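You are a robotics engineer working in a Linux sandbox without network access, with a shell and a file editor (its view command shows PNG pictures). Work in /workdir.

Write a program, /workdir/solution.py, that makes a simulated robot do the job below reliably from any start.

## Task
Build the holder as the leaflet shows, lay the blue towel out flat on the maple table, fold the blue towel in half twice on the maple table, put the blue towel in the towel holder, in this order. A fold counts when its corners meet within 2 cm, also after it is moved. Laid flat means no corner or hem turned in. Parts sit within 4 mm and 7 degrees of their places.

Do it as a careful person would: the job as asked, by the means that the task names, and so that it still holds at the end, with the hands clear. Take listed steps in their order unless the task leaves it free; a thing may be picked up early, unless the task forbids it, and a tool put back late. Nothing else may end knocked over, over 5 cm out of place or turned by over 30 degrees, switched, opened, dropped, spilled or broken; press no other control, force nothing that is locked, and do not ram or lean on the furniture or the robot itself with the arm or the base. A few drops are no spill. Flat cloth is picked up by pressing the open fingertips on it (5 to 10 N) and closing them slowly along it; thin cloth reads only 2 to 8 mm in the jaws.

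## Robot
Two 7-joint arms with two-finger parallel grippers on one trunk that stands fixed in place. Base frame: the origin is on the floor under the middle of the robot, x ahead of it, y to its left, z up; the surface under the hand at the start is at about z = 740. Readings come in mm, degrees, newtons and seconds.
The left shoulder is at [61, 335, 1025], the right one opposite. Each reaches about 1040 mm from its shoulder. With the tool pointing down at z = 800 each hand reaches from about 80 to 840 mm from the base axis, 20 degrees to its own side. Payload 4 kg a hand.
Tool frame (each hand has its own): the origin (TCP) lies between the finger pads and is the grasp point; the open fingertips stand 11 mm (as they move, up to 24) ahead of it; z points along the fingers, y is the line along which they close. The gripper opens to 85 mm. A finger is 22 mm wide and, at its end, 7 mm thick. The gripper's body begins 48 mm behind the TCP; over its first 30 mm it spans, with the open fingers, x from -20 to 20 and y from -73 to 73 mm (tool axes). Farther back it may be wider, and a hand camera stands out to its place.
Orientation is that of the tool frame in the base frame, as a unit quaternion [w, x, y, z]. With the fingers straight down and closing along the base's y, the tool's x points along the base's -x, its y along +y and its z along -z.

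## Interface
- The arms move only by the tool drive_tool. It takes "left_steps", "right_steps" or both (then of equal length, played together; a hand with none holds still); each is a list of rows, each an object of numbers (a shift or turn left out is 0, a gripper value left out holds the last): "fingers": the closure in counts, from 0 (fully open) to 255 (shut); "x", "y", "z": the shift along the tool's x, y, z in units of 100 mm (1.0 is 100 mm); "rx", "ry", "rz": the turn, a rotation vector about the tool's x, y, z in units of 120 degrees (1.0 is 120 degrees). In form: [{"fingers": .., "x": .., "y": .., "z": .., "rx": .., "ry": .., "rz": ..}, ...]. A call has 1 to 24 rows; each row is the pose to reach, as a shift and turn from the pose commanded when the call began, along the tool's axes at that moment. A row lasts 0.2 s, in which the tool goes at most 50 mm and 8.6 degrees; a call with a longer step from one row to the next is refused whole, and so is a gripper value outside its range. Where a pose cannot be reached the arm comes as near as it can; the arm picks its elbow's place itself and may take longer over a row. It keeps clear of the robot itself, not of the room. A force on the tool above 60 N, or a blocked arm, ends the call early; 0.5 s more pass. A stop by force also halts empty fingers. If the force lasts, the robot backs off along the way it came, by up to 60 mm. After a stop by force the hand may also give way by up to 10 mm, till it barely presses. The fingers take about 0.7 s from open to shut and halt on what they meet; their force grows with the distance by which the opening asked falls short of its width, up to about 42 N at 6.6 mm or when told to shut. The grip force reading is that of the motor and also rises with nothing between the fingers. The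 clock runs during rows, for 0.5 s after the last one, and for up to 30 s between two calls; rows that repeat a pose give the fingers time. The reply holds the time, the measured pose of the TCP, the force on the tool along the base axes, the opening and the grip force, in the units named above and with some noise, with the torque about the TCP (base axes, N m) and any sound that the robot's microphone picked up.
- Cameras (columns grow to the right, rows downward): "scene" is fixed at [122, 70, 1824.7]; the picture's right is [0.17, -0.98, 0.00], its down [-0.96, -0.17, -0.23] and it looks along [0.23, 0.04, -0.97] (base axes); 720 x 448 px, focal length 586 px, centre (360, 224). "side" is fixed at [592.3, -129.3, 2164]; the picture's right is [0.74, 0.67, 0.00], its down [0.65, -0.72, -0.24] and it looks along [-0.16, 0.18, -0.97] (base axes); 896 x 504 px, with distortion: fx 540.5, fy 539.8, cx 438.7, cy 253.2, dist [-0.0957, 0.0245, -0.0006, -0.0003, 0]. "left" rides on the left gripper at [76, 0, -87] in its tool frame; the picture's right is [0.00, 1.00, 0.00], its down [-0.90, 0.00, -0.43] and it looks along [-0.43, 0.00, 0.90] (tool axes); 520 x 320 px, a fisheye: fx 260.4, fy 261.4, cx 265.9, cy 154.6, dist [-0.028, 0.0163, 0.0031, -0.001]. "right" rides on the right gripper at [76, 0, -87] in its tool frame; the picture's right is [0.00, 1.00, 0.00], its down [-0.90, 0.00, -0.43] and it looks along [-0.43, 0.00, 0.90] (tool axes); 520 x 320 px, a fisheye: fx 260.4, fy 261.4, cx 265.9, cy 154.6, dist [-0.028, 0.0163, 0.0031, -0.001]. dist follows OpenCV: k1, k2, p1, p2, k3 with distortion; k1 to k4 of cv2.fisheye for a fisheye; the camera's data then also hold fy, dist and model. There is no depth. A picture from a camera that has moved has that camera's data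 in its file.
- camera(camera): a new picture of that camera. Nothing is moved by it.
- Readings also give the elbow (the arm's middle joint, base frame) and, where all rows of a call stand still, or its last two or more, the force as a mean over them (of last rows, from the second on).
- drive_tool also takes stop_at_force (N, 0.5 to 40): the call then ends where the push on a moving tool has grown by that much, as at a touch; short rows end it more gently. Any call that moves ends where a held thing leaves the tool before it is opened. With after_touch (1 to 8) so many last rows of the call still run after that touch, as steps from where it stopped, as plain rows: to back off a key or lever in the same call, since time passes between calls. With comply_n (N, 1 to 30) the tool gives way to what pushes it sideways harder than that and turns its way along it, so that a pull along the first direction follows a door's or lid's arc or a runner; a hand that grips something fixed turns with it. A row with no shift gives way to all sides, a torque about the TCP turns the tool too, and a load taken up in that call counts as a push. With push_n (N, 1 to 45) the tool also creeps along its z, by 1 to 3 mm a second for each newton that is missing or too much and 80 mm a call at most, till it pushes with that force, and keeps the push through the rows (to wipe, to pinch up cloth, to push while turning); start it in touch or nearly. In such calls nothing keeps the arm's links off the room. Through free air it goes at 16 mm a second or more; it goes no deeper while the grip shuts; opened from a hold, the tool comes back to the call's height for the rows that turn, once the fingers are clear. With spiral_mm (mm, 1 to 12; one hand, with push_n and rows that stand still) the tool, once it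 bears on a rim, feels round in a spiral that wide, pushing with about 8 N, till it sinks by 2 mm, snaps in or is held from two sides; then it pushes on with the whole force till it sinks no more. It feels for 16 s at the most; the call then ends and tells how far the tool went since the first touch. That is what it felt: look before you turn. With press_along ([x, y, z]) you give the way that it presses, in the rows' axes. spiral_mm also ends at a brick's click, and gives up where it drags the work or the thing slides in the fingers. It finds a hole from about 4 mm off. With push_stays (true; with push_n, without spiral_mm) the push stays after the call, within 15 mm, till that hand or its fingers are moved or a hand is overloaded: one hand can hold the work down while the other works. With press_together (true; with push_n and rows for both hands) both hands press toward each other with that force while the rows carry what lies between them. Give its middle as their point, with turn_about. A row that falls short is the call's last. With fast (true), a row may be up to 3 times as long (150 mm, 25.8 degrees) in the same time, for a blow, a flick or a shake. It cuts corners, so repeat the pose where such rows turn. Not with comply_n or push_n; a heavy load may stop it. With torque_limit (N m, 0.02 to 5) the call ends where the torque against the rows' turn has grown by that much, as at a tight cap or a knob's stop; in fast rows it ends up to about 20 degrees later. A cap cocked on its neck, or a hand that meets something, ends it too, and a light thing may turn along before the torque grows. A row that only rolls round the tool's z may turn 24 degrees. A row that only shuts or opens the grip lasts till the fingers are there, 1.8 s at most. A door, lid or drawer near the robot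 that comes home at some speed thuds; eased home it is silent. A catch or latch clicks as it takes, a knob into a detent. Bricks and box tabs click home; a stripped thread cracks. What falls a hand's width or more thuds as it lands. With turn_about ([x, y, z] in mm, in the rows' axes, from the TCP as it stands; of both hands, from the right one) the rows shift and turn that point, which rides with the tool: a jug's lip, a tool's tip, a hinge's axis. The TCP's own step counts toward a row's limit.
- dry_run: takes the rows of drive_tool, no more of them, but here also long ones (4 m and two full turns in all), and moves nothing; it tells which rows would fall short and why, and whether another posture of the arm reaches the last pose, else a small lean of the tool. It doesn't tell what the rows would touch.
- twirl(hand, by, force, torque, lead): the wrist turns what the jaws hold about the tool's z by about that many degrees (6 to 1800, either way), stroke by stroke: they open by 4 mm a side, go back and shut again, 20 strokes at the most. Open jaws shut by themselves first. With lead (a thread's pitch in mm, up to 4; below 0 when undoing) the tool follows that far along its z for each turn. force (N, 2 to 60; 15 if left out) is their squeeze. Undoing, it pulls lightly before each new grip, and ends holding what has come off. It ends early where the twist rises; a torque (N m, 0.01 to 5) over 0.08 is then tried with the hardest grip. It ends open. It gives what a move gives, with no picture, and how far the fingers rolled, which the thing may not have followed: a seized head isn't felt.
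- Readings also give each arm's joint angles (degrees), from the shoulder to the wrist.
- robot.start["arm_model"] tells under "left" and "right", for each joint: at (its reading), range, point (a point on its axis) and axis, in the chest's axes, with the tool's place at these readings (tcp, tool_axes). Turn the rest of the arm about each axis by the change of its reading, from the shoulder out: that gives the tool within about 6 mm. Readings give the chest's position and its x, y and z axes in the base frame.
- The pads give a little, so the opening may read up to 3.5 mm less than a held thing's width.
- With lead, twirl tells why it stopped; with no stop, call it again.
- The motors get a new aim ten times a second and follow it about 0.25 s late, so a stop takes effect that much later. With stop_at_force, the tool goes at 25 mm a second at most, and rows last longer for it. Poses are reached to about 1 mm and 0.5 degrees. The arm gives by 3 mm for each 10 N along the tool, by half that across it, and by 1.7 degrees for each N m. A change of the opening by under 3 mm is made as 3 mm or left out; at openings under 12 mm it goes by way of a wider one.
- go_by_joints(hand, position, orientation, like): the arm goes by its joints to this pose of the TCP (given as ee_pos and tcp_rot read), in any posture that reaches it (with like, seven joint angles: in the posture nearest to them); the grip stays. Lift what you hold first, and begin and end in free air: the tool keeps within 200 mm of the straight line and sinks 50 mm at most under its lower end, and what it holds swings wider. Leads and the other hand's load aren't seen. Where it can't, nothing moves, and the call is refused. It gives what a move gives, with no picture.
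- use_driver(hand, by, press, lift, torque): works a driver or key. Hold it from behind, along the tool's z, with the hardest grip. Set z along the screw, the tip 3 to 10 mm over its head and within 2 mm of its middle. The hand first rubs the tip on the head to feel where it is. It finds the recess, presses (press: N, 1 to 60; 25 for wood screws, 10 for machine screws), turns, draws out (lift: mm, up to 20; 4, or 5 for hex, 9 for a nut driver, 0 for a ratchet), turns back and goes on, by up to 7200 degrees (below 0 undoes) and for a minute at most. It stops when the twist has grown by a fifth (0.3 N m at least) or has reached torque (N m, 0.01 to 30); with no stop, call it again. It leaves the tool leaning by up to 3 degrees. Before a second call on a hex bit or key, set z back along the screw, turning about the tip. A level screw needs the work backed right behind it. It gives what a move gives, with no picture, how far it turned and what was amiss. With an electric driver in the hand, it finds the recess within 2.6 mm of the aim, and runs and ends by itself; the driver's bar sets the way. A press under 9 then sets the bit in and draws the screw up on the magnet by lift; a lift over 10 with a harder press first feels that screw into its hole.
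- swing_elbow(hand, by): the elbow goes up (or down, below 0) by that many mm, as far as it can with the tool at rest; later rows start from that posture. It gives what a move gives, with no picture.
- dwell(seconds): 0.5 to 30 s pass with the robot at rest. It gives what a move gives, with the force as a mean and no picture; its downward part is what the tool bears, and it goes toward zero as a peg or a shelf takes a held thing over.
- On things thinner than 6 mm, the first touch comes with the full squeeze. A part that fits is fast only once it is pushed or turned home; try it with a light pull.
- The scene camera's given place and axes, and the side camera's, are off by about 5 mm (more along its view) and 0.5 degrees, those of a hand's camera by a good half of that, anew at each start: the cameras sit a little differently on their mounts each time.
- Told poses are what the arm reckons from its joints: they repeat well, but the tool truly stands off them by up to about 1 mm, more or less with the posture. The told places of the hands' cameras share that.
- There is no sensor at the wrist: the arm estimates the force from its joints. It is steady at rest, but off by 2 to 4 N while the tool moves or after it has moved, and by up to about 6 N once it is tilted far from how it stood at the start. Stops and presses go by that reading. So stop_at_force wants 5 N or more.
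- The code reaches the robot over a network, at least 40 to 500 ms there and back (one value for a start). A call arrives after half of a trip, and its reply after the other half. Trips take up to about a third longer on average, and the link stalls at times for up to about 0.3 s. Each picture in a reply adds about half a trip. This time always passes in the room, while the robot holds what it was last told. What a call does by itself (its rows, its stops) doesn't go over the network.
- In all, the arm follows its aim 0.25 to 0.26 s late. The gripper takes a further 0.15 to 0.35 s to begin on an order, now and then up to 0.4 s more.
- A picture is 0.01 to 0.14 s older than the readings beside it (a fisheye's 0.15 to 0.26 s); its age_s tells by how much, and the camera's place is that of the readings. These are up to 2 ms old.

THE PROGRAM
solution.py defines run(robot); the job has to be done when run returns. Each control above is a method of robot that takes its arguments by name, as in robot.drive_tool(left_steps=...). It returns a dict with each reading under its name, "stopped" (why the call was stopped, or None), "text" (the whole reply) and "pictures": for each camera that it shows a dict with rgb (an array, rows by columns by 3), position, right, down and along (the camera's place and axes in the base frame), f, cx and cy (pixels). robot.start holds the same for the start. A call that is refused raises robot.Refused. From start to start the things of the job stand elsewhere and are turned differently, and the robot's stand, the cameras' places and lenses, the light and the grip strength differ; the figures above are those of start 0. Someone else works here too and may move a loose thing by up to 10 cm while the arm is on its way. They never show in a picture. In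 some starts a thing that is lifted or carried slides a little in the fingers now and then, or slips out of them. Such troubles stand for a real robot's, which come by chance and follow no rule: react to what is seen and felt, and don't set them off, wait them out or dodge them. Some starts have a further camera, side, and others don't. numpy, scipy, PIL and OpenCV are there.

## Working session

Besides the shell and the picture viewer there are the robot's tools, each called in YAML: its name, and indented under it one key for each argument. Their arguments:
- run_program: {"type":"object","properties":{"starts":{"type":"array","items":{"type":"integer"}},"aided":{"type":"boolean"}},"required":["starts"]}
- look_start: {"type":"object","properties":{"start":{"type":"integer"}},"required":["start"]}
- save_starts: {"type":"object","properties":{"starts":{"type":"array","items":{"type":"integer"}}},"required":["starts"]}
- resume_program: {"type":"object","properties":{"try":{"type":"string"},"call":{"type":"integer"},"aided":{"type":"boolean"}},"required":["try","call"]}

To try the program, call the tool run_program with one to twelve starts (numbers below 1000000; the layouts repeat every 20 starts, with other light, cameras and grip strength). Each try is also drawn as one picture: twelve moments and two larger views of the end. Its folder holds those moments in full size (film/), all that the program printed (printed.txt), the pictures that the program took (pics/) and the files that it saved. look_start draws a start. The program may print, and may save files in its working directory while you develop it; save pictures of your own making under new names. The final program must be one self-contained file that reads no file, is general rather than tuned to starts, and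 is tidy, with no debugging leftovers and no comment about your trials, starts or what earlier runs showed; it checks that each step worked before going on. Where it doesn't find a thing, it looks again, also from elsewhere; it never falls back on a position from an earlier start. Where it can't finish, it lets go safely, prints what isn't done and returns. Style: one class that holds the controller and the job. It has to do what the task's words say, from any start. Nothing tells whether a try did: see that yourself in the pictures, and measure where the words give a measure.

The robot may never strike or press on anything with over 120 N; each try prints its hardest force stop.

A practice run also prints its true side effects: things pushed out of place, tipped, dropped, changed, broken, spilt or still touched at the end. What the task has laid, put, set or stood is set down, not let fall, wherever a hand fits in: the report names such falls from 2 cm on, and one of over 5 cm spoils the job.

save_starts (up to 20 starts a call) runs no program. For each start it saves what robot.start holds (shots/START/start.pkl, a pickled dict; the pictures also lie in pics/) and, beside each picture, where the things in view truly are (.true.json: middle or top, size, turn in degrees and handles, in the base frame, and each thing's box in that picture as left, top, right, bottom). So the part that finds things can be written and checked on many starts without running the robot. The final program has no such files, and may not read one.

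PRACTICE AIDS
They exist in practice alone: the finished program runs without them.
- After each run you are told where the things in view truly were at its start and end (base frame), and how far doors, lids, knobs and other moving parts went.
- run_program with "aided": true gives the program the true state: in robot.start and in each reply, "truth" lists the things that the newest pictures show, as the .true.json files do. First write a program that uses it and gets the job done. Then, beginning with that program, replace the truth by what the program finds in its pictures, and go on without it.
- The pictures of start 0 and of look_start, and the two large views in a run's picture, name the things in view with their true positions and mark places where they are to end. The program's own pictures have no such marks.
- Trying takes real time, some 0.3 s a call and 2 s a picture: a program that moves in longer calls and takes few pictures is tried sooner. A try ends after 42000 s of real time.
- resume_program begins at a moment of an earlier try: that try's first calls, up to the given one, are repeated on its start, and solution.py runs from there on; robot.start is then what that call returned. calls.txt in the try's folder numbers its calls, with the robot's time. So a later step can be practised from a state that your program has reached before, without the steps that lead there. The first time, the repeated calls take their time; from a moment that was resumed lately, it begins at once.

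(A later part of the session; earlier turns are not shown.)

run_program:
  starts: [1,22,35,46,54,63]
  aided: true

```text
start 1: the program ran to its end; ended at 369 s after 234 calls; force stops 0; side effects: none; picture: runs/031_start1/film.png
truly, at the start (base frame, mm): towel holder middle [401.0, -213.0, 749.0], turned -108.0 degrees; side slat middle [402.0, 501.0, 782.0], turned -97.0 degrees; side slat middle [397.0, 461.0, 782.0], turned -97.0 degrees; cross slat middle [392.0, 422.0, 786.0], turned -97.0 degrees; blue towel middle [382.0, 136.0, 761.0], its own corners [[458.0, 46.0, 741.0], [402.0, 133.0, 741.0], [352.0, 297.0, 741.0], [470.0, 141.0, 741.0]], 27% lying open; maple table top [585.0, 120.0, 740.0], turned -90.0 degrees; towel holder top [384.0, -208.0, 759.0], turned -108.0 degrees; slat board middle [397.0, 461.0, 754.0], turned -97.0 degrees; towel holder leaflet middle [716.0, 137.0, 873.0], turned -93.0 degrees
truly, at the end (base frame, mm): towel holder middle [401.0, -213.0, 749.0], turned -108.0 degrees; side slat middle [416.0, 596.0, 759.0], turned 77.0 degrees; side slat middle [394.0, 418.0, 752.0], turned 83.0 degrees; cross slat middle [374.0, 373.0, 752.0], turned 83.0 degrees; blue towel middle [382.0, 136.0, 761.0], its own corners [[458.0, 46.0, 741.0], [402.0, 133.0, 741.0], [352.0, 297.0, 741.0], [470.0, 141.0, 741.0]], 27% lying open; maple table top [585.0, 120.0, 740.0], turned -90.0 degrees; towel holder top [384.0, -208.0, 759.0], turned -108.0 degrees; slat board middle [401.0, 509.0, 754.0], turned -97.0 degrees

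start 22: the program ran to its end; ended at 362 s after 231 calls; force stops 0; side effects: none; picture: runs/031_start22/film.png
truly, at the start (base frame, mm): towel holder middle [371.0, -204.0, 749.0], turned -99.0 degrees; side slat middle [383.0, 508.0, 782.0], turned -76.0 degrees; side slat middle [392.0, 469.0, 782.0], turned -76.0 degrees; cross slat middle [402.0, 430.0, 786.0], turned -76.0 degrees; blue towel middle [382.0, 136.0, 761.0], its own corners [[458.0, 46.0, 741.0], [402.0, 133.0, 741.0], [352.0, 297.0, 741.0], [470.0, 141.0, 741.0]], 27% lying open; maple table top [585.0, 120.0, 740.0], turned -90.0 degrees; towel holder top [353.0, -201.0, 759.0], turned -99.0 degrees; slat board middle [392.0, 469.0, 754.0], turned -76.0 degrees; towel holder leaflet middle [717.0, 127.0, 873.0], turned -93.0 degrees
truly, at the end (base frame, mm): towel holder middle [371.0, -204.0, 749.0], turned -99.0 degrees; side slat middle [386.0, 227.0, 748.0], turned 141.0 degrees; side slat middle [386.0, 10.0, 745.0], turned 23.0 degrees; cross slat middle [389.0, 331.0, 746.0], turned -78.0 degrees; blue towel middle [382.0, 135.0, 757.0], its own corners [[462.0, 45.0, 741.0], [402.0, 133.0, 741.0], [352.0, 295.0, 741.0], [481.0, 124.0, 745.0]], 27% lying open; maple table top [585.0, 120.0, 740.0], turned -90.0 degrees; towel holder top [353.0, -201.0, 759.0], turned -99.0 degrees; slat board middle [392.0, 469.0, 754.0], turned -76.0 degrees

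start 35: the program ran to its end; ended at 362 s after 230 calls; force stops 0; side effects: none; picture: runs/031_start35/film.png
truly, at the start (base frame, mm): towel holder middle [367.0, -256.0, 749.0], turned -93.0 degrees; side slat middle [417.0, 450.0, 782.0], turned -102.0 degrees; side slat middle [409.0, 411.0, 782.0], turned -102.0 degrees; cross slat middle [401.0, 372.0, 786.0], turned -102.0 degrees; blue towel middle [382.0, 86.0, 761.0], its own corners [[458.0, -4.0, 741.0], [402.0, 83.0, 741.0], [352.0, 247.0, 741.0], [470.0, 91.0, 741.0]], 27% lying open; maple table top [585.0, 70.0, 740.0], turned -90.0 degrees; towel holder top [349.0, -256.0, 759.0], turned -93.0 degrees; slat board middle [409.0, 411.0, 754.0], turned -102.0 degrees; towel holder leaflet middle [714.0, 58.0, 873.0], turned -87.0 degrees
truly, at the end (base frame, mm): towel holder middle [367.0, -256.0, 749.0], turned -93.0 degrees; side slat middle [381.0, -102.0, 770.0], turned -92.0 degrees; side slat middle [379.0, 149.0, 748.0], turned 61.0 degrees; cross slat middle [377.0, 292.0, 752.0], turned 78.0 degrees; blue towel middle [381.0, 90.0, 756.0], its own corners [[459.0, -5.0, 741.0], [403.0, 81.0, 742.0], [350.0, 249.0, 741.0], [483.0, 93.0, 743.0]], 28% lying open; maple table top [585.0, 70.0, 740.0], turned -90.0 degrees; towel holder top [349.0, -256.0, 759.0], turned -93.0 degrees; slat board middle [408.0, 409.0, 754.0], turned -102.0 degrees

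start 46: the program ran to its end; ended at 273 s after 171 calls; force stops 0; side effects: none; picture: runs/031_start46/film.png
truly, at the start (base frame, mm): towel holder middle [388.0, -199.0, 749.0], turned -70.0 degrees; side slat middle [391.0, 501.0, 782.0], turned -91.0 degrees; side slat middle [390.0, 461.0, 782.0], turned -91.0 degrees; cross slat middle [389.0, 421.0, 786.0], turned -91.0 degrees; blue towel middle [382.0, 136.0, 761.0], its own corners [[458.0, 46.0, 741.0], [402.0, 133.0, 741.0], [352.0, 297.0, 741.0], [470.0, 141.0, 741.0]], 27% lying open; maple table top [585.0, 120.0, 740.0], turned -90.0 degrees; towel holder top [371.0, -205.0, 759.0], turned -70.0 degrees; slat board middle [390.0, 461.0, 754.0], turned -91.0 degrees; towel holder leaflet middle [695.0, 98.0, 873.0], turned -93.0 degrees
truly, at the end (base frame, mm): towel holder middle [388.0, -199.0, 749.0], turned -70.0 degrees; side slat middle [373.0, 599.0, 745.0], turned 167.0 degrees; side slat middle [383.0, -7.0, 770.0], turned -89.0 degrees; cross slat middle [394.0, 449.0, 773.0], turned -72.0 degrees; blue towel middle [382.0, 136.0, 761.0], its own corners [[458.0, 46.0, 741.0], [402.0, 133.0, 741.0], [352.0, 297.0, 741.0], [470.0, 141.0, 741.0]], 27% lying open; maple table top [585.0, 120.0, 740.0], turned -90.0 degrees; towel holder top [371.0, -205.0, 759.0], turned -70.0 degrees; slat board middle [390.0, 460.0, 754.0], turned -91.0 degrees

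start 54: the program ran to its end; ended at 426 s after 242 calls; force stops 0; side effects: none; picture: runs/031_start54/film.png
truly, at the start (base frame, mm): towel holder middle [355.0, -202.0, 749.0], turned -91.0 degrees; side slat middle [362.0, 506.0, 782.0], turned -94.0 degrees; side slat middle [359.0, 466.0, 782.0], turned -94.0 degrees; cross slat middle [356.0, 426.0, 786.0], turned -94.0 degrees; blue towel middle [382.0, 136.0, 761.0], its own corners [[458.0, 46.0, 741.0], [402.0, 133.0, 741.0], [352.0, 297.0, 741.0], [470.0, 141.0, 741.0]], 27% lying open; maple table top [585.0, 120.0, 740.0], turned -90.0 degrees; towel holder top [337.0, -202.0, 759.0], turned -91.0 degrees; slat board middle [359.0, 466.0, 754.0], turned -94.0 degrees; towel holder leaflet middle [688.0, 108.0, 873.0], turned -99.0 degrees
truly, at the end (base frame, mm): towel holder middle [355.0, -202.0, 749.0], turned -91.0 degrees; side slat middle [374.0, 9.0, 745.0], turned 16.0 degrees; side slat middle [381.0, 383.0, 759.0], turned -94.0 degrees; cross slat middle [387.0, -133.0, 764.0], turned -90.0 degrees; blue towel middle [382.0, 135.0, 759.0], its own corners [[462.0, 45.0, 741.0], [402.0, 133.0, 741.0], [352.0, 297.0, 741.0], [473.0, 137.0, 741.0]], 27% lying open; maple table top [585.0, 120.0, 740.0], turned -90.0 degrees; towel holder top [337.0, -202.0, 759.0], turned -91.0 degrees; slat board middle [359.0, 465.0, 754.0], turned -94.0 degrees

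start 63: the program ran to its end; ended at 428 s after 243 calls; force stops 0; side effects: none; picture: runs/031_start63/film.png
truly, at the start (base frame, mm): towel holder middle [382.0, -221.0, 749.0], turned -105.0 degrees; side slat middle [395.0, 502.0, 782.0], turned -90.0 degrees; side slat middle [395.0, 462.0, 782.0], turned -90.0 degrees; cross slat middle [396.0, 422.0, 786.0], turned -90.0 degrees; blue towel middle [382.0, 136.0, 761.0], its own corners [[458.0, 46.0, 741.0], [402.0, 133.0, 741.0], [352.0, 297.0, 741.0], [470.0, 141.0, 741.0]], 27% lying open; maple table top [585.0, 120.0, 740.0], turned -90.0 degrees; towel holder top [364.0, -216.0, 759.0], turned -105.0 degrees; slat board middle [395.0, 462.0, 754.0], turned -90.0 degrees; towel holder leaflet middle [701.0, 96.0, 873.0], turned -98.0 degrees
truly, at the end (base frame, mm): towel holder middle [382.0, -221.0, 749.0], turned -105.0 degrees; side slat middle [384.0, 15.0, 770.0], turned -89.0 degrees; side slat middle [383.0, 0.0, 770.0], turned -91.0 degrees; cross slat middle [382.0, 202.0, 749.0], turned 66.0 degrees; blue towel middle [381.0, 139.0, 755.0], its own corners [[459.0, 45.0, 741.0], [405.0, 130.0, 742.0], [354.0, 298.0, 742.0], [486.0, 145.0, 743.0]], 28% lying open; maple table top [585.0, 120.0, 740.0], turned -90.0 degrees; towel holder top [364.0, -216.0, 759.0], turned -105.0 degrees; slat board middle [395.0, 463.0, 754.0], turned -90.0 degrees
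```

```bash
cd /workdir; ls; ls src; wc -l src/*.py; cat mk.sh; ls runs | tail -20
```

```text
base.py
c1.py
cloth0.py
cloth1.py
e1.py
e10.py
e11.py
e12.py
e13.py
e14.py
e15.py
e16.py
e17.py
e18.py
e19.py
e2.py
e20.py
e21.py
e3.py
e4.py
e5.py
e6.py
e7.py
e8.py
e9.py
jl.py
lib0.py
m1.py
mk.sh
mock.py
mont.py
motion.py
pics
runs
shots
solution.py
src
start0
t1.py
t2.py
t3.py
t4.py
t5.py
t6.py
tv.py
v
vt.py
a_head.py
b_move.py
c_see.py
d_build.py
y_dev.py
  162 src/a_head.py
  170 src/b_move.py
   92 src/c_see.py
  161 src/d_build.py
   31 src/y_dev.py
  616 total
#!/bin/bash
cd /workdir; cat src/[a-x]_*.py src/y_dev.py $1 > solution.py; python -c "import solution"
028_start35
028_start4
028_start8
029_start1
029_start13
029_start22
029_start35
029_start4
029_start8
030_start1
030_start22
030_start35
030_start41
030_start46
031_start1
031_start22
031_start35
031_start46
031_start54
031_start63
```

```bash
cd /workdir; cat src/a_head.py src/b_move.py
```

```text
"""Build the towel holder, lay the towel flat, fold it twice and put it in the holder.

Lengths are in mm, angles in degrees and forces in N, in the robot's base frame. A hand's pose is
(x, y, z, yaw, pitch, roll), where x, y, z is the place of its shut fingertips. Everything is found
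with the two hand cameras, which are first calibrated on the holder's base.
"""
from itertools import chain, combinations, product
from types import SimpleNamespace

import cv2
import numpy as np
from scipy.spatial.transform import Rotation

HANDS = ('left', 'right')
TABLE = 740.0                   # height of the table top
TIP = 24.0                      # shut fingertips ahead of the TCP
WRIST = 309.0                   # wrist behind the TCP
UPPER_ARM, FOREARM = 421.0, 314.0
REACH = (268.0, 705.0)          # wrist distances from the shoulder that the arms manage
OPEN = 85.0                     # the jaws' widest opening
CLEAR = 900.0                   # fingertip height for going from place to place

BASE = (284.0, 224.0, 19.0)     # parts as length, width, height
SIDE = (260.0, 10.0, 60.0)
CROSS = (236.0, 10.0, 68.0)
BOARD = 12.0                    # thickness of the board that the slats stand on
GROOVE = (261.8, 11.8, 12.0)
GROOVE_OFFSET = 98.0            # grooves from the base's middle line
NOTCH_OFFSET = 110.0            # a side slat's notch from its middle
BITE = 42.0                     # how far the fingertips reach down a slat
SEARCH = (0, 1.3, -1.3, 2.6, -2.6, 3.9, -3.9, 5.2, -5.2)    # offsets at which a seat is felt for
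TOWEL = (392.0, 275.0)

CELL = 2.0                      # the top view's grid covers the table within reach
GRID = np.stack(np.meshgrid(np.arange(150, 720, CELL), np.arange(-560, 800, CELL), indexing='ij'), -1)


def unit(v):
    return np.asarray(v, float) / (np.linalg.norm(v, axis=-1, keepdims=True) + 1e-12)


def heading(angle):
    return np.array([np.cos(np.radians(angle)), np.sin(np.radians(angle))])


def bearing(v):
    return float(np.degrees(np.arctan2(v[1], v[0])))


def wrap(angle, about=0.0, period=360.0):
    return about + (angle - about + period / 2) % period - period / 2


def spin(yaw):
    return Rotation.from_euler('z', yaw, degrees=True).as_matrix()


def angle_between(axes, others):
    return np.degrees(Rotation.from_matrix(axes.T @ others).magnitude())


def pose(place, yaw, pitch=0.0, roll=0.0):
    return np.array([*place, yaw, pitch, roll], float)


def frame(yaw, pitch=0.0, roll=0.0):
    """Tool axes: pitch leans the fingers about their closing line, roll leans them along it."""
    return Rotation.from_euler('ZXY', [yaw, roll, 180 - pitch], degrees=True).as_matrix()


def drawn_back(width):
    """How far the fingertips stand behind their shut place at this opening."""
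    return 57 * (np.cos(np.radians(6)) - np.sqrt(1 - (width / 114 - 0.1045) ** 2))


def part(size, xy, foot, yaw):
    """A box that stands at the height foot with its length along yaw."""
    return SimpleNamespace(size=tuple(size), middle=np.array([*xy, foot + size[2] / 2], float), yaw=float(yaw))


def local(thing, along, across=0.0):
    """The xy of a point given in a part's own axes."""
    return thing.middle[:2] + along * heading(thing.yaw) + across * heading(thing.yaw + 90)


def sample(view, image, points):
    """The image's values where these points show in the view; 0 outside the picture."""
    x, y, z = np.moveaxis((points - view.place) @ view.axes, -1, 0)
    radius = np.hypot(x, y) + 1e-9
    angle = np.arctan2(radius, z)
    scale = angle * np.polyval([*view.dist[::-1], 1], np.minimum(angle, 1.4) ** 2) / radius
    column, row = x * scale * view.focal[0] + view.centre[0], y * scale * view.focal[1] + view.centre[1]
    return cv2.remap(image, np.atleast_2d(column).astype(np.float32), np.atleast_2d(row).astype(np.float32),
                     cv2.INTER_LINEAR).reshape(x.shape)


def overhead(view, image, z):
    """The image as a top view of the plane at height z."""
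    return sample(view, image, np.dstack([GRID, np.full(GRID.shape[:2], z)]))


def hits(thing, eye, points):
    """Which sight lines from the eye through the points meet the part."""
    axes, half = spin(thing.yaw), np.array(thing.size) / 2
    origin, rays = (eye - thing.middle) @ axes, (points - eye) @ axes + 1e-9
    a, b = (-half - origin) / rays, (half - origin) / rays
    return np.minimum(a, b).max(-1) < np.maximum(a, b).min(-1)


def outline(thing, eye):
    """Points on the part's outline as seen from the eye, and unit normals toward the brighter side."""
    axes, half = spin(thing.yaw), np.array(thing.size) / 2
    near = (eye - thing.middle) @ axes
    edges = []
    for (i, j), a, b in product(combinations(range(3), 2), (-1, 1), (-1, 1)):
        if (a * near[i] > half[i]) != (b * near[j] > half[j]):
            out = a * np.eye(3)[i] + b * np.eye(3)[j]
            edges.append((out * half, 3 - i - j, half[3 - i - j], np.zeros(3)))
    if thing.size == BASE:
        for side, (i, j), a in product((-1, 1), ((0, 1), (1, 0)), (-1, 1)):
            middle = np.array([0, side * GROOVE_OFFSET, half[2]])
            edges.append((middle + a * GROOVE[i] / 2 * np.eye(3)[i], j, GROOVE[j] / 2, middle))
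    points, normals = [], []
    for middle, k, length, inside in edges:
        steps = np.linspace(3 - length, length - 3, max(2, int(length / 3)))
        normal = unit(np.cross(middle - near, np.eye(3)[k]))
        points.append(middle + steps[:, None] * np.eye(3)[k])
        normals.append(np.tile(normal * np.sign(normal @ (middle - inside)), (len(steps), 1)))
    return np.vstack(points) @ axes.T + thing.middle, np.vstack(normals) @ axes.T


def inside(thing, xy, margin=0.0):
    """Which of the points lie within the part's footprint, grown by the margin."""
    offset = xy - thing.middle[:2]
    return ((abs(offset @ heading(thing.yaw)) < thing.size[0] / 2 + margin)
            & (abs(offset @ heading(thing.yaw + 90)) < thing.size[1] / 2 + margin))


def oblongs(evidence, size, rim, least, step=3):
    """The xy and yaw of oblongs, best first, in a top view that is 1 on them and -1 around them."""
    reach = int((np.hypot(*size[:2]) / 2 + rim) / CELL) + 1
    offsets = np.moveaxis(np.mgrid[-reach:reach + 1, -reach:reach + 1], 0, -1) * CELL
    yaws, scores = np.arange(-90, 90, step), []
    for yaw in yaws:
        shape = part(size, (0, 0), 0, yaw)
        inner = inside(shape, offsets)
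        outer = inside(shape, offsets, rim) & ~inner
        kernel = (inner / inner.sum() - outer / outer.sum()).astype(np.float32) / 2
        scores.append(cv2.filter2D(evidence, -1, kernel, borderType=cv2.BORDER_CONSTANT))
    score, yaw = np.max(scores, 0), yaws[np.argmax(scores, 0)]
    while score.max() > least:
        at = np.unravel_index(score.argmax(), score.shape)
        yield GRID[at], float(yaw[at])
        score[inside(part(size, GRID[at], 0, yaw[at]), GRID, rim)] = 0


class Failed(Exception):
    """A step could not be done."""


class TowelJob:
    """The controller and the job."""

    def __init__(self, robot):
        self.robot, self.reading = robot, robot.start
        self.shoulder = {hand: np.array(robot.start['chest position']) + [61, side * 335, 0]
                         for hand, side in zip(HANDS, (1, -1))}
        self.mount = {hand: np.zeros(6) for hand in HANDS}      # each camera's error in shift and turn
        self.tint = {}                                          # the table's colour in each camera
        self.at, self.sent = {}, {}                             # last aim as a pose, and as TCP place and axes
        self.base = None
        self.seated = []                                        # the places that hold their slat
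        for hand in HANDS:
            self.sync(hand)

    # ------------------------------------------------------------------ moving

    def axes(self, hand):
        return Rotation.from_quat(np.roll(self.reading[hand + '_tcp_rot'], -1)).as_matrix()

    def tip(self, hand):
        return self.reading[hand + '_ee_pos'] + TIP * self.axes(hand)[:, 2]

    def width(self, hand):
        return self.reading[hand + '_grip_width']

    def sync(self, hand):
        """Take the measured pose as the aim. The wrist's joint tells which full turn the yaw is in."""
        axes, tip = self.axes(hand), self.tip(hand)
        yaw, roll, pitch = Rotation.from_matrix(axes * [-1, 1, -1]).as_euler('ZXY', degrees=True)
        forearm = tip - (TIP + WRIST) * axes[:, 2] - self.reading[hand + '_elbow']
        twist = self.reading[hand + '_joint angles'][6] * (1 if hand == 'left' else -1)
        self.at[hand] = pose(tip, wrap(yaw, bearing(forearm) - 180 - twist), -pitch, roll)
        self.sent[hand] = tip - TIP * axes[:, 2], axes

    def easy_yaw(self, hand, xy):
        """The yaw at which the wrist is in the middle of its range."""
        return bearing(xy[:2] - self.shoulder[hand][:2]) - 180

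    def posture(self, hand, aim):
        """The wrist's bearing and distance from the shoulder, and the lean of an upright arm's upper part."""
        wrist = aim[:3] - (TIP + WRIST) * frame(*aim[3:])[:, 2] - self.shoulder[hand]
        far = np.linalg.norm(wrist)
        lift = np.arccos(np.clip((UPPER_ARM ** 2 + far ** 2 - FOREARM ** 2) / (2 * UPPER_ARM * far), -1, 1))
        return bearing(wrist), far, np.degrees(np.arccos(wrist[2] / far) - lift)

    def reaches(self, hand, aim, margin=3.0):
        """Whether the arm takes this pose with its elbow ahead of the shoulder and the wrist within its turn."""
        toward, far, lean = self.posture(hand, aim)
        return REACH[0] + margin < far < REACH[1] - margin and lean > 9 and 8 < toward - aim[3] < 352

    def vantage(self, hand, xy, height, yaw=None):
        """A pose in which the hand's camera looks at xy on the table from this height, as steeply as it can."""
        yaw = self.easy_yaw(hand, xy) if yaw is None else yaw
        for pitch in sorted(range(-55, 16, 5), key=lambda pitch: abs(pitch + 24)):
            axes = frame(yaw, pitch)
            sight = axes @ [-0.43, 0, 0.9]
            camera = np.array([*xy, TABLE]) + sight * (height - TABLE) / sight[2]
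            aim = pose(camera - axes @ [76, 0, -87 - TIP], yaw, pitch)
            if self.reaches(hand, aim):
                break
        return aim

    def tool(self, hand, aim):
        """The TCP's place and axes for a pose, leaning as far as the arm's reach demands."""
        axes, arm = frame(*aim[3:]), aim[:3] - self.shoulder[hand]
        far, long = np.linalg.norm(arm), TIP + WRIST
        least, most = np.arccos(np.clip((far ** 2 + long ** 2 - np.square(REACH)) / (2 * long * far), -1, 1))
        angle = np.arccos(np.clip(axes[:, 2] @ arm / far, -1, 1))
        lean = unit(np.cross(arm, axes[:, 2])) * (np.clip(angle, least, most) - angle)
        axes = Rotation.from_rotvec(lean).as_matrix() @ axes
        return aim[:3] - TIP * axes[:, 2], axes

    def play(self, paths, widths=None, **options):
        """Drive the hands through their poses, one to a row. True if they arrived."""
        count = len(next(iter(paths.values())))
        for first in range(0, count, 24):
            span = range(first, min(count, first + 24))
            rows = {hand + '_steps': [] for hand in paths}
            for hand, i in product(paths, span):
                (place, axes), (origin, start) = self.tool(hand, paths[hand][i]), self.sent[hand]
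                turn = Rotation.from_matrix(start.T @ axes).as_rotvec(degrees=True)
                values = np.concatenate([(place - origin) @ start / 100, turn / 120]).tolist()
                row = dict(zip(('x', 'y', 'z', 'rx', 'ry', 'rz'), values))
                if widths and hand in widths:
                    row['fingers'] = float(np.clip(255 * (1 - np.broadcast_to(widths[hand], count)[i] / OPEN), 0, 255))
                rows[hand + '_steps'].append(row)
            self.reading = self.robot.drive_tool(**rows, **options)
            if not all([self.arrived(hand, paths[hand][span[-1]], options.get('push_n')) for hand in paths]):
                return False
        return True

    def arrived(self, hand, aim, push):
        """Note where a call has left the hand's aim, and tell whether it is the one asked for."""
        place, axes = self.tool(hand, aim)
        measured = np.array(self.reading[hand + '_ee_pos'])
        off, askew = np.linalg.norm(measured - place), angle_between(axes, self.axes(hand))
        if push and askew < 3:
            measured += 0.3 * push * axes[:, 2]         # the arm gives by this much
            self.at[hand], self.sent[hand] = pose(measured + TIP * axes[:, 2], *aim[3:]), (measured, axes)
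        elif self.reading['stopped'] or off > 8 or askew > 3:
            self.sync(hand)
            return False
        else:
            self.at[hand] = aim.copy()
            self.sent[hand] = place if off < 1.5 else measured, axes if askew < 0.7 else self.axes(hand)
        return not self.reading['stopped']

    def trace(self, curve, step=45.0, turn=8.0, hold=0, ease=False, widths=None, **options):
        """Follow a curve, which gives the hands' poses from 0 to 1, in rows of this step and turn."""
        knots = np.linspace(0, 1, 41)
        cost = np.full(40, 1e-6)
        for hand in curve(0):
            tools = [self.tool(hand, curve(u)[hand]) for u in knots]
            cost = np.maximum(cost, [max(np.linalg.norm(b[0] - a[0]) / step, angle_between(a[1], b[1]) / turn)
                                     for a, b in zip(tools, tools[1:])])
        total = np.concatenate([[0], np.cumsum(cost)])
        gains = np.ones(int(np.ceil(total[-1])) + 2 * ease)
        if ease and len(gains) > 4:
            gains[[0, 1, -2, -1]] = 1 / 3, 2 / 3, 2 / 3, 1 / 3
        rows = [curve(u) for u in np.interp(np.cumsum(gains) / gains.sum() * total[-1], total, knots)]
        rows += rows[-1:] * hold
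        return self.play({hand: [row[hand] for row in rows] for hand in rows[0]}, widths, **options)

    def go(self, aims, **options):
        start = {hand: self.at[hand].copy() for hand in aims}
        return self.trace(lambda u: {hand: start[hand] + u * (aims[hand] - start[hand]) for hand in aims}, **options)

    def shift(self, hands, by, **options):
        return self.go({hand: self.at[hand] + pose(by, 0) for hand in hands}, **options)

    def press(self, hands, force, rows=3, **options):
        """Press along the fingers from where the hands are."""
        return self.play({hand: [self.at[hand]] * rows for hand in hands}, push_n=force, **options)

    def grip(self, hands, width):
        self.play({hand: [self.at[hand]] * 3 for hand in hands}, {hand: width for hand in hands})

    def untangle(self, hand):
        """Bring an arm whose elbow has gone round the shoulder back to an upright posture."""
        joints = self.reading[hand + '_joint angles']
        if joints[1] > 0 and abs(joints[2]) < 120:
            return
        aim = pose([430, np.clip(self.at[hand][1], *self.shoulder[hand][1] + [-150, 150]), 980], self.at[hand][3])
        toward, _, lean = self.posture(hand, aim)
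        twist = np.clip(toward - 180 - aim[3], -150, 150)
        aim[3] = toward - 180 - twist
        place, axes = self.tool(hand, aim)
        side = 1 if hand == 'left' else -1
        self.reading = self.robot.go_by_joints(
            hand=hand, position=place.tolist(), orientation=np.roll(Rotation.from_matrix(axes).as_quat(), 1).tolist(),
            like=[float(-side * toward), float(lean), 0, 95, 0, 70, float(side * twist)])
        self.sync(hand)

    def travel(self, aims, **options):
        """Go to poses by way of a height that clears everything on the table."""
        def lifted(aim):
            return aim + pose([0, 0, max(0, CLEAR - aim[2])], 0)
        for _ in range(3):
            low = {hand: lifted(self.at[hand]) for hand in aims if self.at[hand][2] < CLEAR - 5}
            if low:
                self.go(low)
            for hand in aims:
                self.untangle(hand)
            down = {hand: aim for hand, aim in aims.items() if aim[2] < CLEAR}
            if self.go({hand: lifted(aim) for hand, aim in aims.items()}, **options) and (not down or self.go(down)):
                return
        raise Failed('a hand could not get to its place')

    def park(self, hand):
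        """Take a hand out of the other one's way."""
        self.travel({hand: pose([340, 560 if hand == 'left' else -560, 960], -180)})
```

```bash
cd /workdir; cat src/c_see.py src/d_build.py src/y_dev.py
```

```text
    # ------------------------------------------------------------------ seeing

    def look(self, hand):
        return self.develop(hand, self.robot.camera(camera=hand)['pictures'][hand], self.width(hand))

    def develop(self, hand, picture, width=OPEN):
        """Turn a hand camera's picture into a view with maps of the materials in it."""
        rgb = picture['rgb'].astype(np.float32)
        view = SimpleNamespace(
            hand=hand, told=np.array(picture['position'], float),
            told_axes=np.array([picture['right'], picture['down'], picture['along']], float).T,
            focal=np.array([picture['f'], picture['fy']]), centre=np.array([picture['cx'], picture['cy']]),
            dist=np.array(picture['dist'], float), grey=cv2.GaussianBlur(rgb.mean(2), (0, 0), 0.7))
        self.aim(view)
        x, y = np.meshgrid(*((np.arange(n) - c) / f for n, c, f in zip(rgb.shape[1::-1], view.centre, view.focal)))
        if width > OPEN - 5:
            fingers = (y > 0.56) | ((y > 0.12) & (abs(x) > 0.30) & (abs(x) < 0.28 + 1.7 * y))
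        else:
            fingers = (abs(x) < 0.1) | ((y > 0.07) & (abs(x) < 0.23)) | (y > 0.27)
        view.free = (~fingers & (np.hypot(x, y) < 0.97)).astype(np.float32)
        view.free[[0, 1, -2, -1]] = 0
        red, green, blue = np.moveaxis(np.log(cv2.GaussianBlur(rgb, (0, 0), 0.8) + 4), -1, 0)
        warm, cool = red - green, blue - green
        if hand not in self.tint:
            seen = (overhead(view, view.free, TABLE) > 0.99) & (GRID[..., 0] > 220) & (GRID[..., 0] < 560)
            light, a, b = (overhead(view, image, TABLE)[seen] for image in (green, warm, cool))
            self.tint[hand] = [np.median(tone[light > np.median(light)]) for tone in (a, b)]
        warm, cool = warm - self.tint[hand][0], cool - self.tint[hand][1]
        redness = warm + 0.45 * cool        # shadows leave this as it is
        view.pale = 100 - 400 * np.clip(redness, -0.02, 0.17)
        view.walnut = np.clip((redness - 0.075) / 0.04, -1, 1) * view.free
        view.blue = np.clip((cool - warm - 0.75) / 0.2, -1, 1) * view.free
        view.cloth = np.clip((cool - warm - 0.2) / 0.08, -1, 1) * view.free
        return view

    def aim(self, view):
        """Place the view's camera by what is known of its mount."""
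        shift, turn = self.mount[view.hand][:3], self.mount[view.hand][3:]
        view.place = view.told + view.told_axes @ shift
        view.axes = view.told_axes @ Rotation.from_rotvec(turn, degrees=True).as_matrix()

    def edges(self, view, thing, others, span):
        """The part's visible outline points, their normals, and how many pixels off the edge is found."""
        points, normals = outline(thing, view.place)
        step = normals * np.linalg.norm(points - view.place, axis=1, keepdims=True) / view.focal[0]
        offsets = np.arange(-span - 1, span + 1.1, 0.5)
        probes = points[:, None] + offsets[:, None] * step[:, None]
        keep = sample(view, view.free, probes).min(1) > 0.99
        for other in others:
            keep &= ~hits(other, view.place, points + 3 * step) & ~hits(other, view.place, points)
        profile = sample(view, view.grey if thing.size == BASE else view.pale, probes)
        rise = (profile[:, 2:] - profile[:, :-2]) / (profile.mean(1, keepdims=True) + 15)
        peak = np.argmax((rise * np.exp(-(offsets[1:-1] / span) ** 2 / 2))[:, 1:-1], 1) + 1
        before, top, after = (rise[np.arange(len(rise)), peak + k] for k in (-1, 0, 1))
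        found = offsets[peak + 1] + 0.25 * np.clip((after - before) / np.maximum(2 * top - before - after, 1e-6), -2, 2)
        return points[keep], normals[keep], found[keep], np.clip(top[keep] / 0.12, 0, 1) ** 2

    def fit(self, thing, views, others=(), calibrate=False, spans=(9, 6, 4, 3, 2.5, 2.5)):
        """Move the part, and if asked the camera's mount, onto the edges seen. Gives the share that fits."""
        hand, share = views[0].hand, 0.0
        spread = np.array([30, 30, 10, 1, 3, 3, 3, 0.3, 0.3, 0.3])      # part, edge blur, camera shift and turn
        spread[3:] *= 1 if calibrate else 1e-3
        for span in spans:
            rows, found, weights = [], [], []
            for view in views:
                points, normals, offsets, strength = self.edges(view, thing, others, span)
                rays = points - view.place
                gain = normals * view.focal[0] / np.linalg.norm(rays, axis=1, keepdims=True)
                rows.append(np.column_stack([
                    gain[:, :2], np.radians(np.cross(points - thing.middle, gain)[:, 2]), np.ones(len(gain)),
                    -gain @ view.axes, -np.radians(np.cross(rays, gain)) @ view.axes]))
                found.append(offsets)
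                weights.append(strength)
            rows, found, weights = np.vstack(rows), np.concatenate(found), np.concatenate(weights)
            if len(found) < 20:
                return 0.0
            prior = np.concatenate([np.zeros(4), -self.mount[hand] * calibrate])
            error = found
            for width in (span, span / 2, span / 4, span / 4):
                weighted = rows.T * weights / (1 + (error / width) ** 2)
                change = np.linalg.solve(weighted @ rows + np.diag(spread ** -2.0),
                                         weighted @ found + prior * spread ** -2.0)
                error = found - rows @ change
            thing.middle[:2] += change[:2]
            thing.yaw += change[2]
            if calibrate:
                self.mount[hand] = self.mount[hand] + change[4:]
                for view in views:
                    self.aim(view)
            share = float(np.mean((abs(error) < 1.2) & (weights > 0.1)))
        return share

    # ------------------------------------------------------------------ building the holder

    def slat_place(self, name):
        """Where a slat belongs on the base as last seen."""
        base, top = self.base, TABLE + BASE[2]
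        if name == 'cross':
            return part(CROSS, local(base, NOTCH_OFFSET), top, base.yaw + 90)
        return part(SIDE, local(base, 0, GROOVE_OFFSET if name == 'left' else -GROOVE_OFFSET), top - GROOVE[2], base.yaw)

    def see_base(self, views, calibrate=False):
        """Find the base in the views. True if it was found."""
        view = views[-1]
        guesses = [(self.base.middle[:2], self.base.yaw)] if self.base else []
        for xy, yaw in chain(guesses, oblongs(overhead(view, view.walnut, TABLE + BASE[2]), BASE, 20, 0.4)):
            known, mount = self.base, self.mount[view.hand]
            self.base = part(BASE, xy, TABLE, yaw)
            slats = [self.slat_place(name) for name in self.seated]
            if self.fit(self.base, views, slats, calibrate, (9, 9, 6, 6, 4, 3, 2.5, 2.5)) > 0.7:
                return True
            self.base, self.mount[view.hand] = known, mount
        return False

    def find_base(self, hand, yaw=None):
        """Look for the base where it was, then from higher up along the table."""
        places = [(np.array([380.0, y]), 1180) for y in (-200, -50, -350, 150)]
        for xy, height in ([(self.base.middle[:2], 1060)] if self.base else []) + places:
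            for _ in range(2):
                self.travel({hand: self.vantage(hand, xy, height, yaw)}, hold=1)
                if not self.see_base([self.look(hand)]):
                    break
                if height < 1100 and np.linalg.norm(self.base.middle[:2] - xy) < 30:
                    return
                xy, height = self.base.middle[:2], 1060
        raise Failed('the base of the holder was not found')

    def calibrate(self, hand):
        """Learn how the hand's camera sits from views of the base with the hand turned and shifted."""
        for _ in range(3):
            self.find_base(hand)
            views = []
            for yaw, across in ((-260, 0), (-180, 80), (-180, -80), (-100, 0)):
                aim = self.vantage(hand, local(self.base, 0, across), 1035, self.base.yaw + yaw)
                if self.reaches(hand, aim):
                    self.travel({hand: aim}, hold=1)
                    views.append(self.look(hand))
            if self.see_base(views, calibrate=True):
                return
        raise Failed('a camera could not be calibrated')

    @staticmethod
    def holding(slat, pitch, along=0.0, across=0.0, up=0.0, tilt=0.0):
        """The pose of a hand that holds the slat by its middle, shifted, and tilted about a lower corner."""
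        height, sine = slat.size[2] - BITE, np.sin(np.radians(tilt))
        z = slat.middle[2] - slat.size[2] / 2 + height + up + abs(sine) * slat.size[0] / 2
        return pose([*local(slat, along + height * sine, across), z], slat.yaw - 180, pitch + tilt)

    def holds_slat(self, hand):
        return 6 < self.width(hand) < 13

    def take_slat(self, hand, slat, pitch):
        """Lift a standing slat. True if the hand has it."""
        aim = self.holding(slat, pitch)
        self.travel({hand: aim + pose([0, 0, BITE + 12], 0)}, widths={hand: 22})
        if self.go({hand: aim}, step=8, stop_at_force=10):
            self.grip([hand], 0)
        if not self.holds_slat(hand):
            self.let_go(hand)
            return False
        self.shift([hand], [0, 0, 30], step=10)
        return self.holds_slat(hand)

    def let_go(self, hand):
        self.grip([hand], 22)
        self.shift([hand], [0, 0, BITE + 25], step=25)

    def seat_slat(self, hand, name, pitch):
        """Lower the held slat into its place by feel. True if it is home."""
        place = self.slat_place(name)
        depth = 48.0 if name == 'cross' else GROOVE[2]
        aside = 17 * np.sign((self.base.middle - place.middle)[:2] @ heading(place.yaw + 90))
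        rim = depth

        def aim(along, across, height, tilt=0.0):
            return self.holding(place, pitch, along, across, rim + height, tilt)

        def lower(along, across=0.0, end=-depth - 3):
            """Come down at this offset till the slat bears, and tell how far under the rim that is."""
            self.go({hand: aim(along, across, end)}, step=4, stop_at_force=9)
            return aim(0, 0, 0)[2] - self.tip(hand)[2]

        def hop(sunk, along):
            self.play({hand: [self.at[hand] + pose([0, 0, 2], 0), aim(along, 0, 2 - sunk)]})
            return lower(along)

        for lead, wide in ((1, 3.5), (-1, 5.0), (1, 7.0), (-1, 9.0)):
            # Setting the slat down beside its seat levels it in the fingers and gives the rim's height.
            self.travel({hand: aim(7 * lead, aside, 22)}) if self.at[hand][2] > CLEAR - 20 else self.go({hand: aim(7 * lead, aside, 6)})
            rim -= lower(7 * lead, aside, -14)
            self.say(f'rim {rim:.1f}', [hand])
            self.shift([hand], [0, 0, 4])
            sweep = np.interp(np.arange(15), [0, 7, 12, 14], [-wide, wide, -wide, 0])
            if name == 'cross':
                self.play({hand: [aim(7 * lead, -wide, 3), *(aim(7 * lead, across, -3.5) for across in sweep)]})
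                sunk = lower(7 * lead)
                self.say(f'swept {sunk:.1f}', [hand])
                offsets = SEARCH if sunk > 16 else ()
            else:
                back, tilt = -lead * 3 * wide, lead * 6
                self.play({hand: [aim(back, -wide, 3, tilt), *(aim(back, across, -3.5, tilt) for across in sweep),
                                  aim(back, 0, -8, tilt), aim(back / 2, 0, -8, tilt), aim(0, 0, -8, tilt),
                                  aim(lead, 0, -8, tilt / 2)]})
                sunk = lower(lead)
                self.say(f'swept {sunk:.1f}', [hand])
                offsets = lead * np.arange(3.5, 14, 2.5) if sunk > 3 else ()
            for along in offsets:
                if sunk < depth - 2.5:
                    sunk = hop(sunk, along)
                    self.say(f'hop {along} {sunk:.1f}', [hand])
            if not self.holds_slat(hand) or sunk >= depth - 2.5:
                return self.holds_slat(hand)
            self.shift([hand], [0, 0, sunk + 12], step=10)
        return False

    def put_slat(self, hand, name, pitch):
        self.find_base(hand, self.slat_place(name).yaw - 180)
        self.say(f'base {self.base.middle[:2]} {self.base.yaw:.2f}', [hand])
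        if not self.seat_slat(hand, name, pitch):
            raise Failed('a slat did not go into its place')
        self.let_go(hand)

    def pitch_for(self, hand, *slats):
        """The least lean with which the hand can hold a slat at all of these places."""
        for pitch in sorted(range(-20, 36, 2), key=abs):
            if all(self.reaches(hand, self.holding(slat, pitch, up=up, tilt=tilt), 5)
                   for slat, up, tilt in product(slats, (-5, 60), (-6, 6))):
                return pitch
        raise Failed('a slat is out of reach')

    def build_holder(self):
        self.calibrate('right')
        self.park('right')
        self.calibrate('left')
        for name in ('right', 'left', 'cross'):
            first = 'cross' if name == 'cross' else 'left'
            slat = self.find_slat(self.slat_place(name).size)
            pitch = self.pitch_for('left', slat, self.slat_place(first))
            if not self.take_slat('left', slat, pitch):
                raise Failed('no slat')
            self.put_slat('left', first, pitch)
            if name == 'right':
                self.park('left')
                self.seated = ['left']
                self.find_base('right')
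                self.seated = []
                pitch = self.pitch_for('right', self.slat_place('left'), self.slat_place('right'))
                if not self.take_slat('right', self.slat_place('left'), pitch):
                    raise Failed('no slat')
                self.put_slat('right', 'right', pitch)
                self.park('right')
            self.seated.append(name)


import pickle, time, sys
np.set_printoptions(precision=1, suppress=True, linewidth=200)
class Spy:
    def __init__(s, robot):
        s.r = robot; s.start = robot.start; s.n = 0; s.calls = 0; s.truth = robot.start.get('truth'); s.T = time.time(); s.last = None
        if 'left_ee_pos' not in s.start or 'chest position' not in s.start: s.start = s.dwell(seconds=0.5)
    def camera(s, camera):
        r = s.r.camera(camera=camera); s.n += 1; s.calls += 1; c = dict(r['pictures'][camera])
        if 'truth' in r: c['truth'] = s.truth = r['truth']
        c['reading'] = s.last and {k: v for k, v in s.last.items() if k not in ('pictures', 'text', 'arm_model', 'truth')}
        pickle.dump(c, open(f'p{s.n:03d}_{camera}_{sys._getframe(2).f_code.co_name.replace("_", "")}.pkl', 'wb')); return r
    def __getattr__(s, name):
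        def f(**k):
            r = getattr(s.r, name)(**k); s.calls += 1
            if 'left_ee_pos' in r: s.last = r
            with open('log.txt', 'a') as o: o.write(f"#{s.calls} {sys._getframe(1).f_code.co_name} { {a: b for a, b in k.items() if 'steps' not in a} } {r['text']}\n")
            return r
        return f
class Dev(TowelJob):
    def say(s, tag, hs=HANDS):
        r = s.reading
        with open('say.txt', 'a') as o: print(tag, f"#{s.robot.calls} t{r['clock']:.0f}({time.time()-s.robot.T:.0f})", (r['stopped'] or '')[:7], *[f"{h[0]}: {s.tip(h)} F{r[h+'_contact_force']} w{r[h+'_grip_width']}" for h in hs], file=o)
    def true(s, name, cam=None):
        if cam: s.robot.camera(cam)
        return [t for t in s.robot.truth if t['name'] == name]
    def layout(s):
        B = s.true('slat board')[0]['centre']
        L = [(360,461),(397,461),(392,469),(395,462),(367,467),(367,461),(390,461),(380,465),(380,415),(371,460),(369,470),(405,469),(380,468),(364,569),(359,466),(409,411),(384,466),(372,567),(396,462),(385,520)]
        return int(np.argmin(np.linalg.norm(np.array(L) - B[:2], axis=1)))
```

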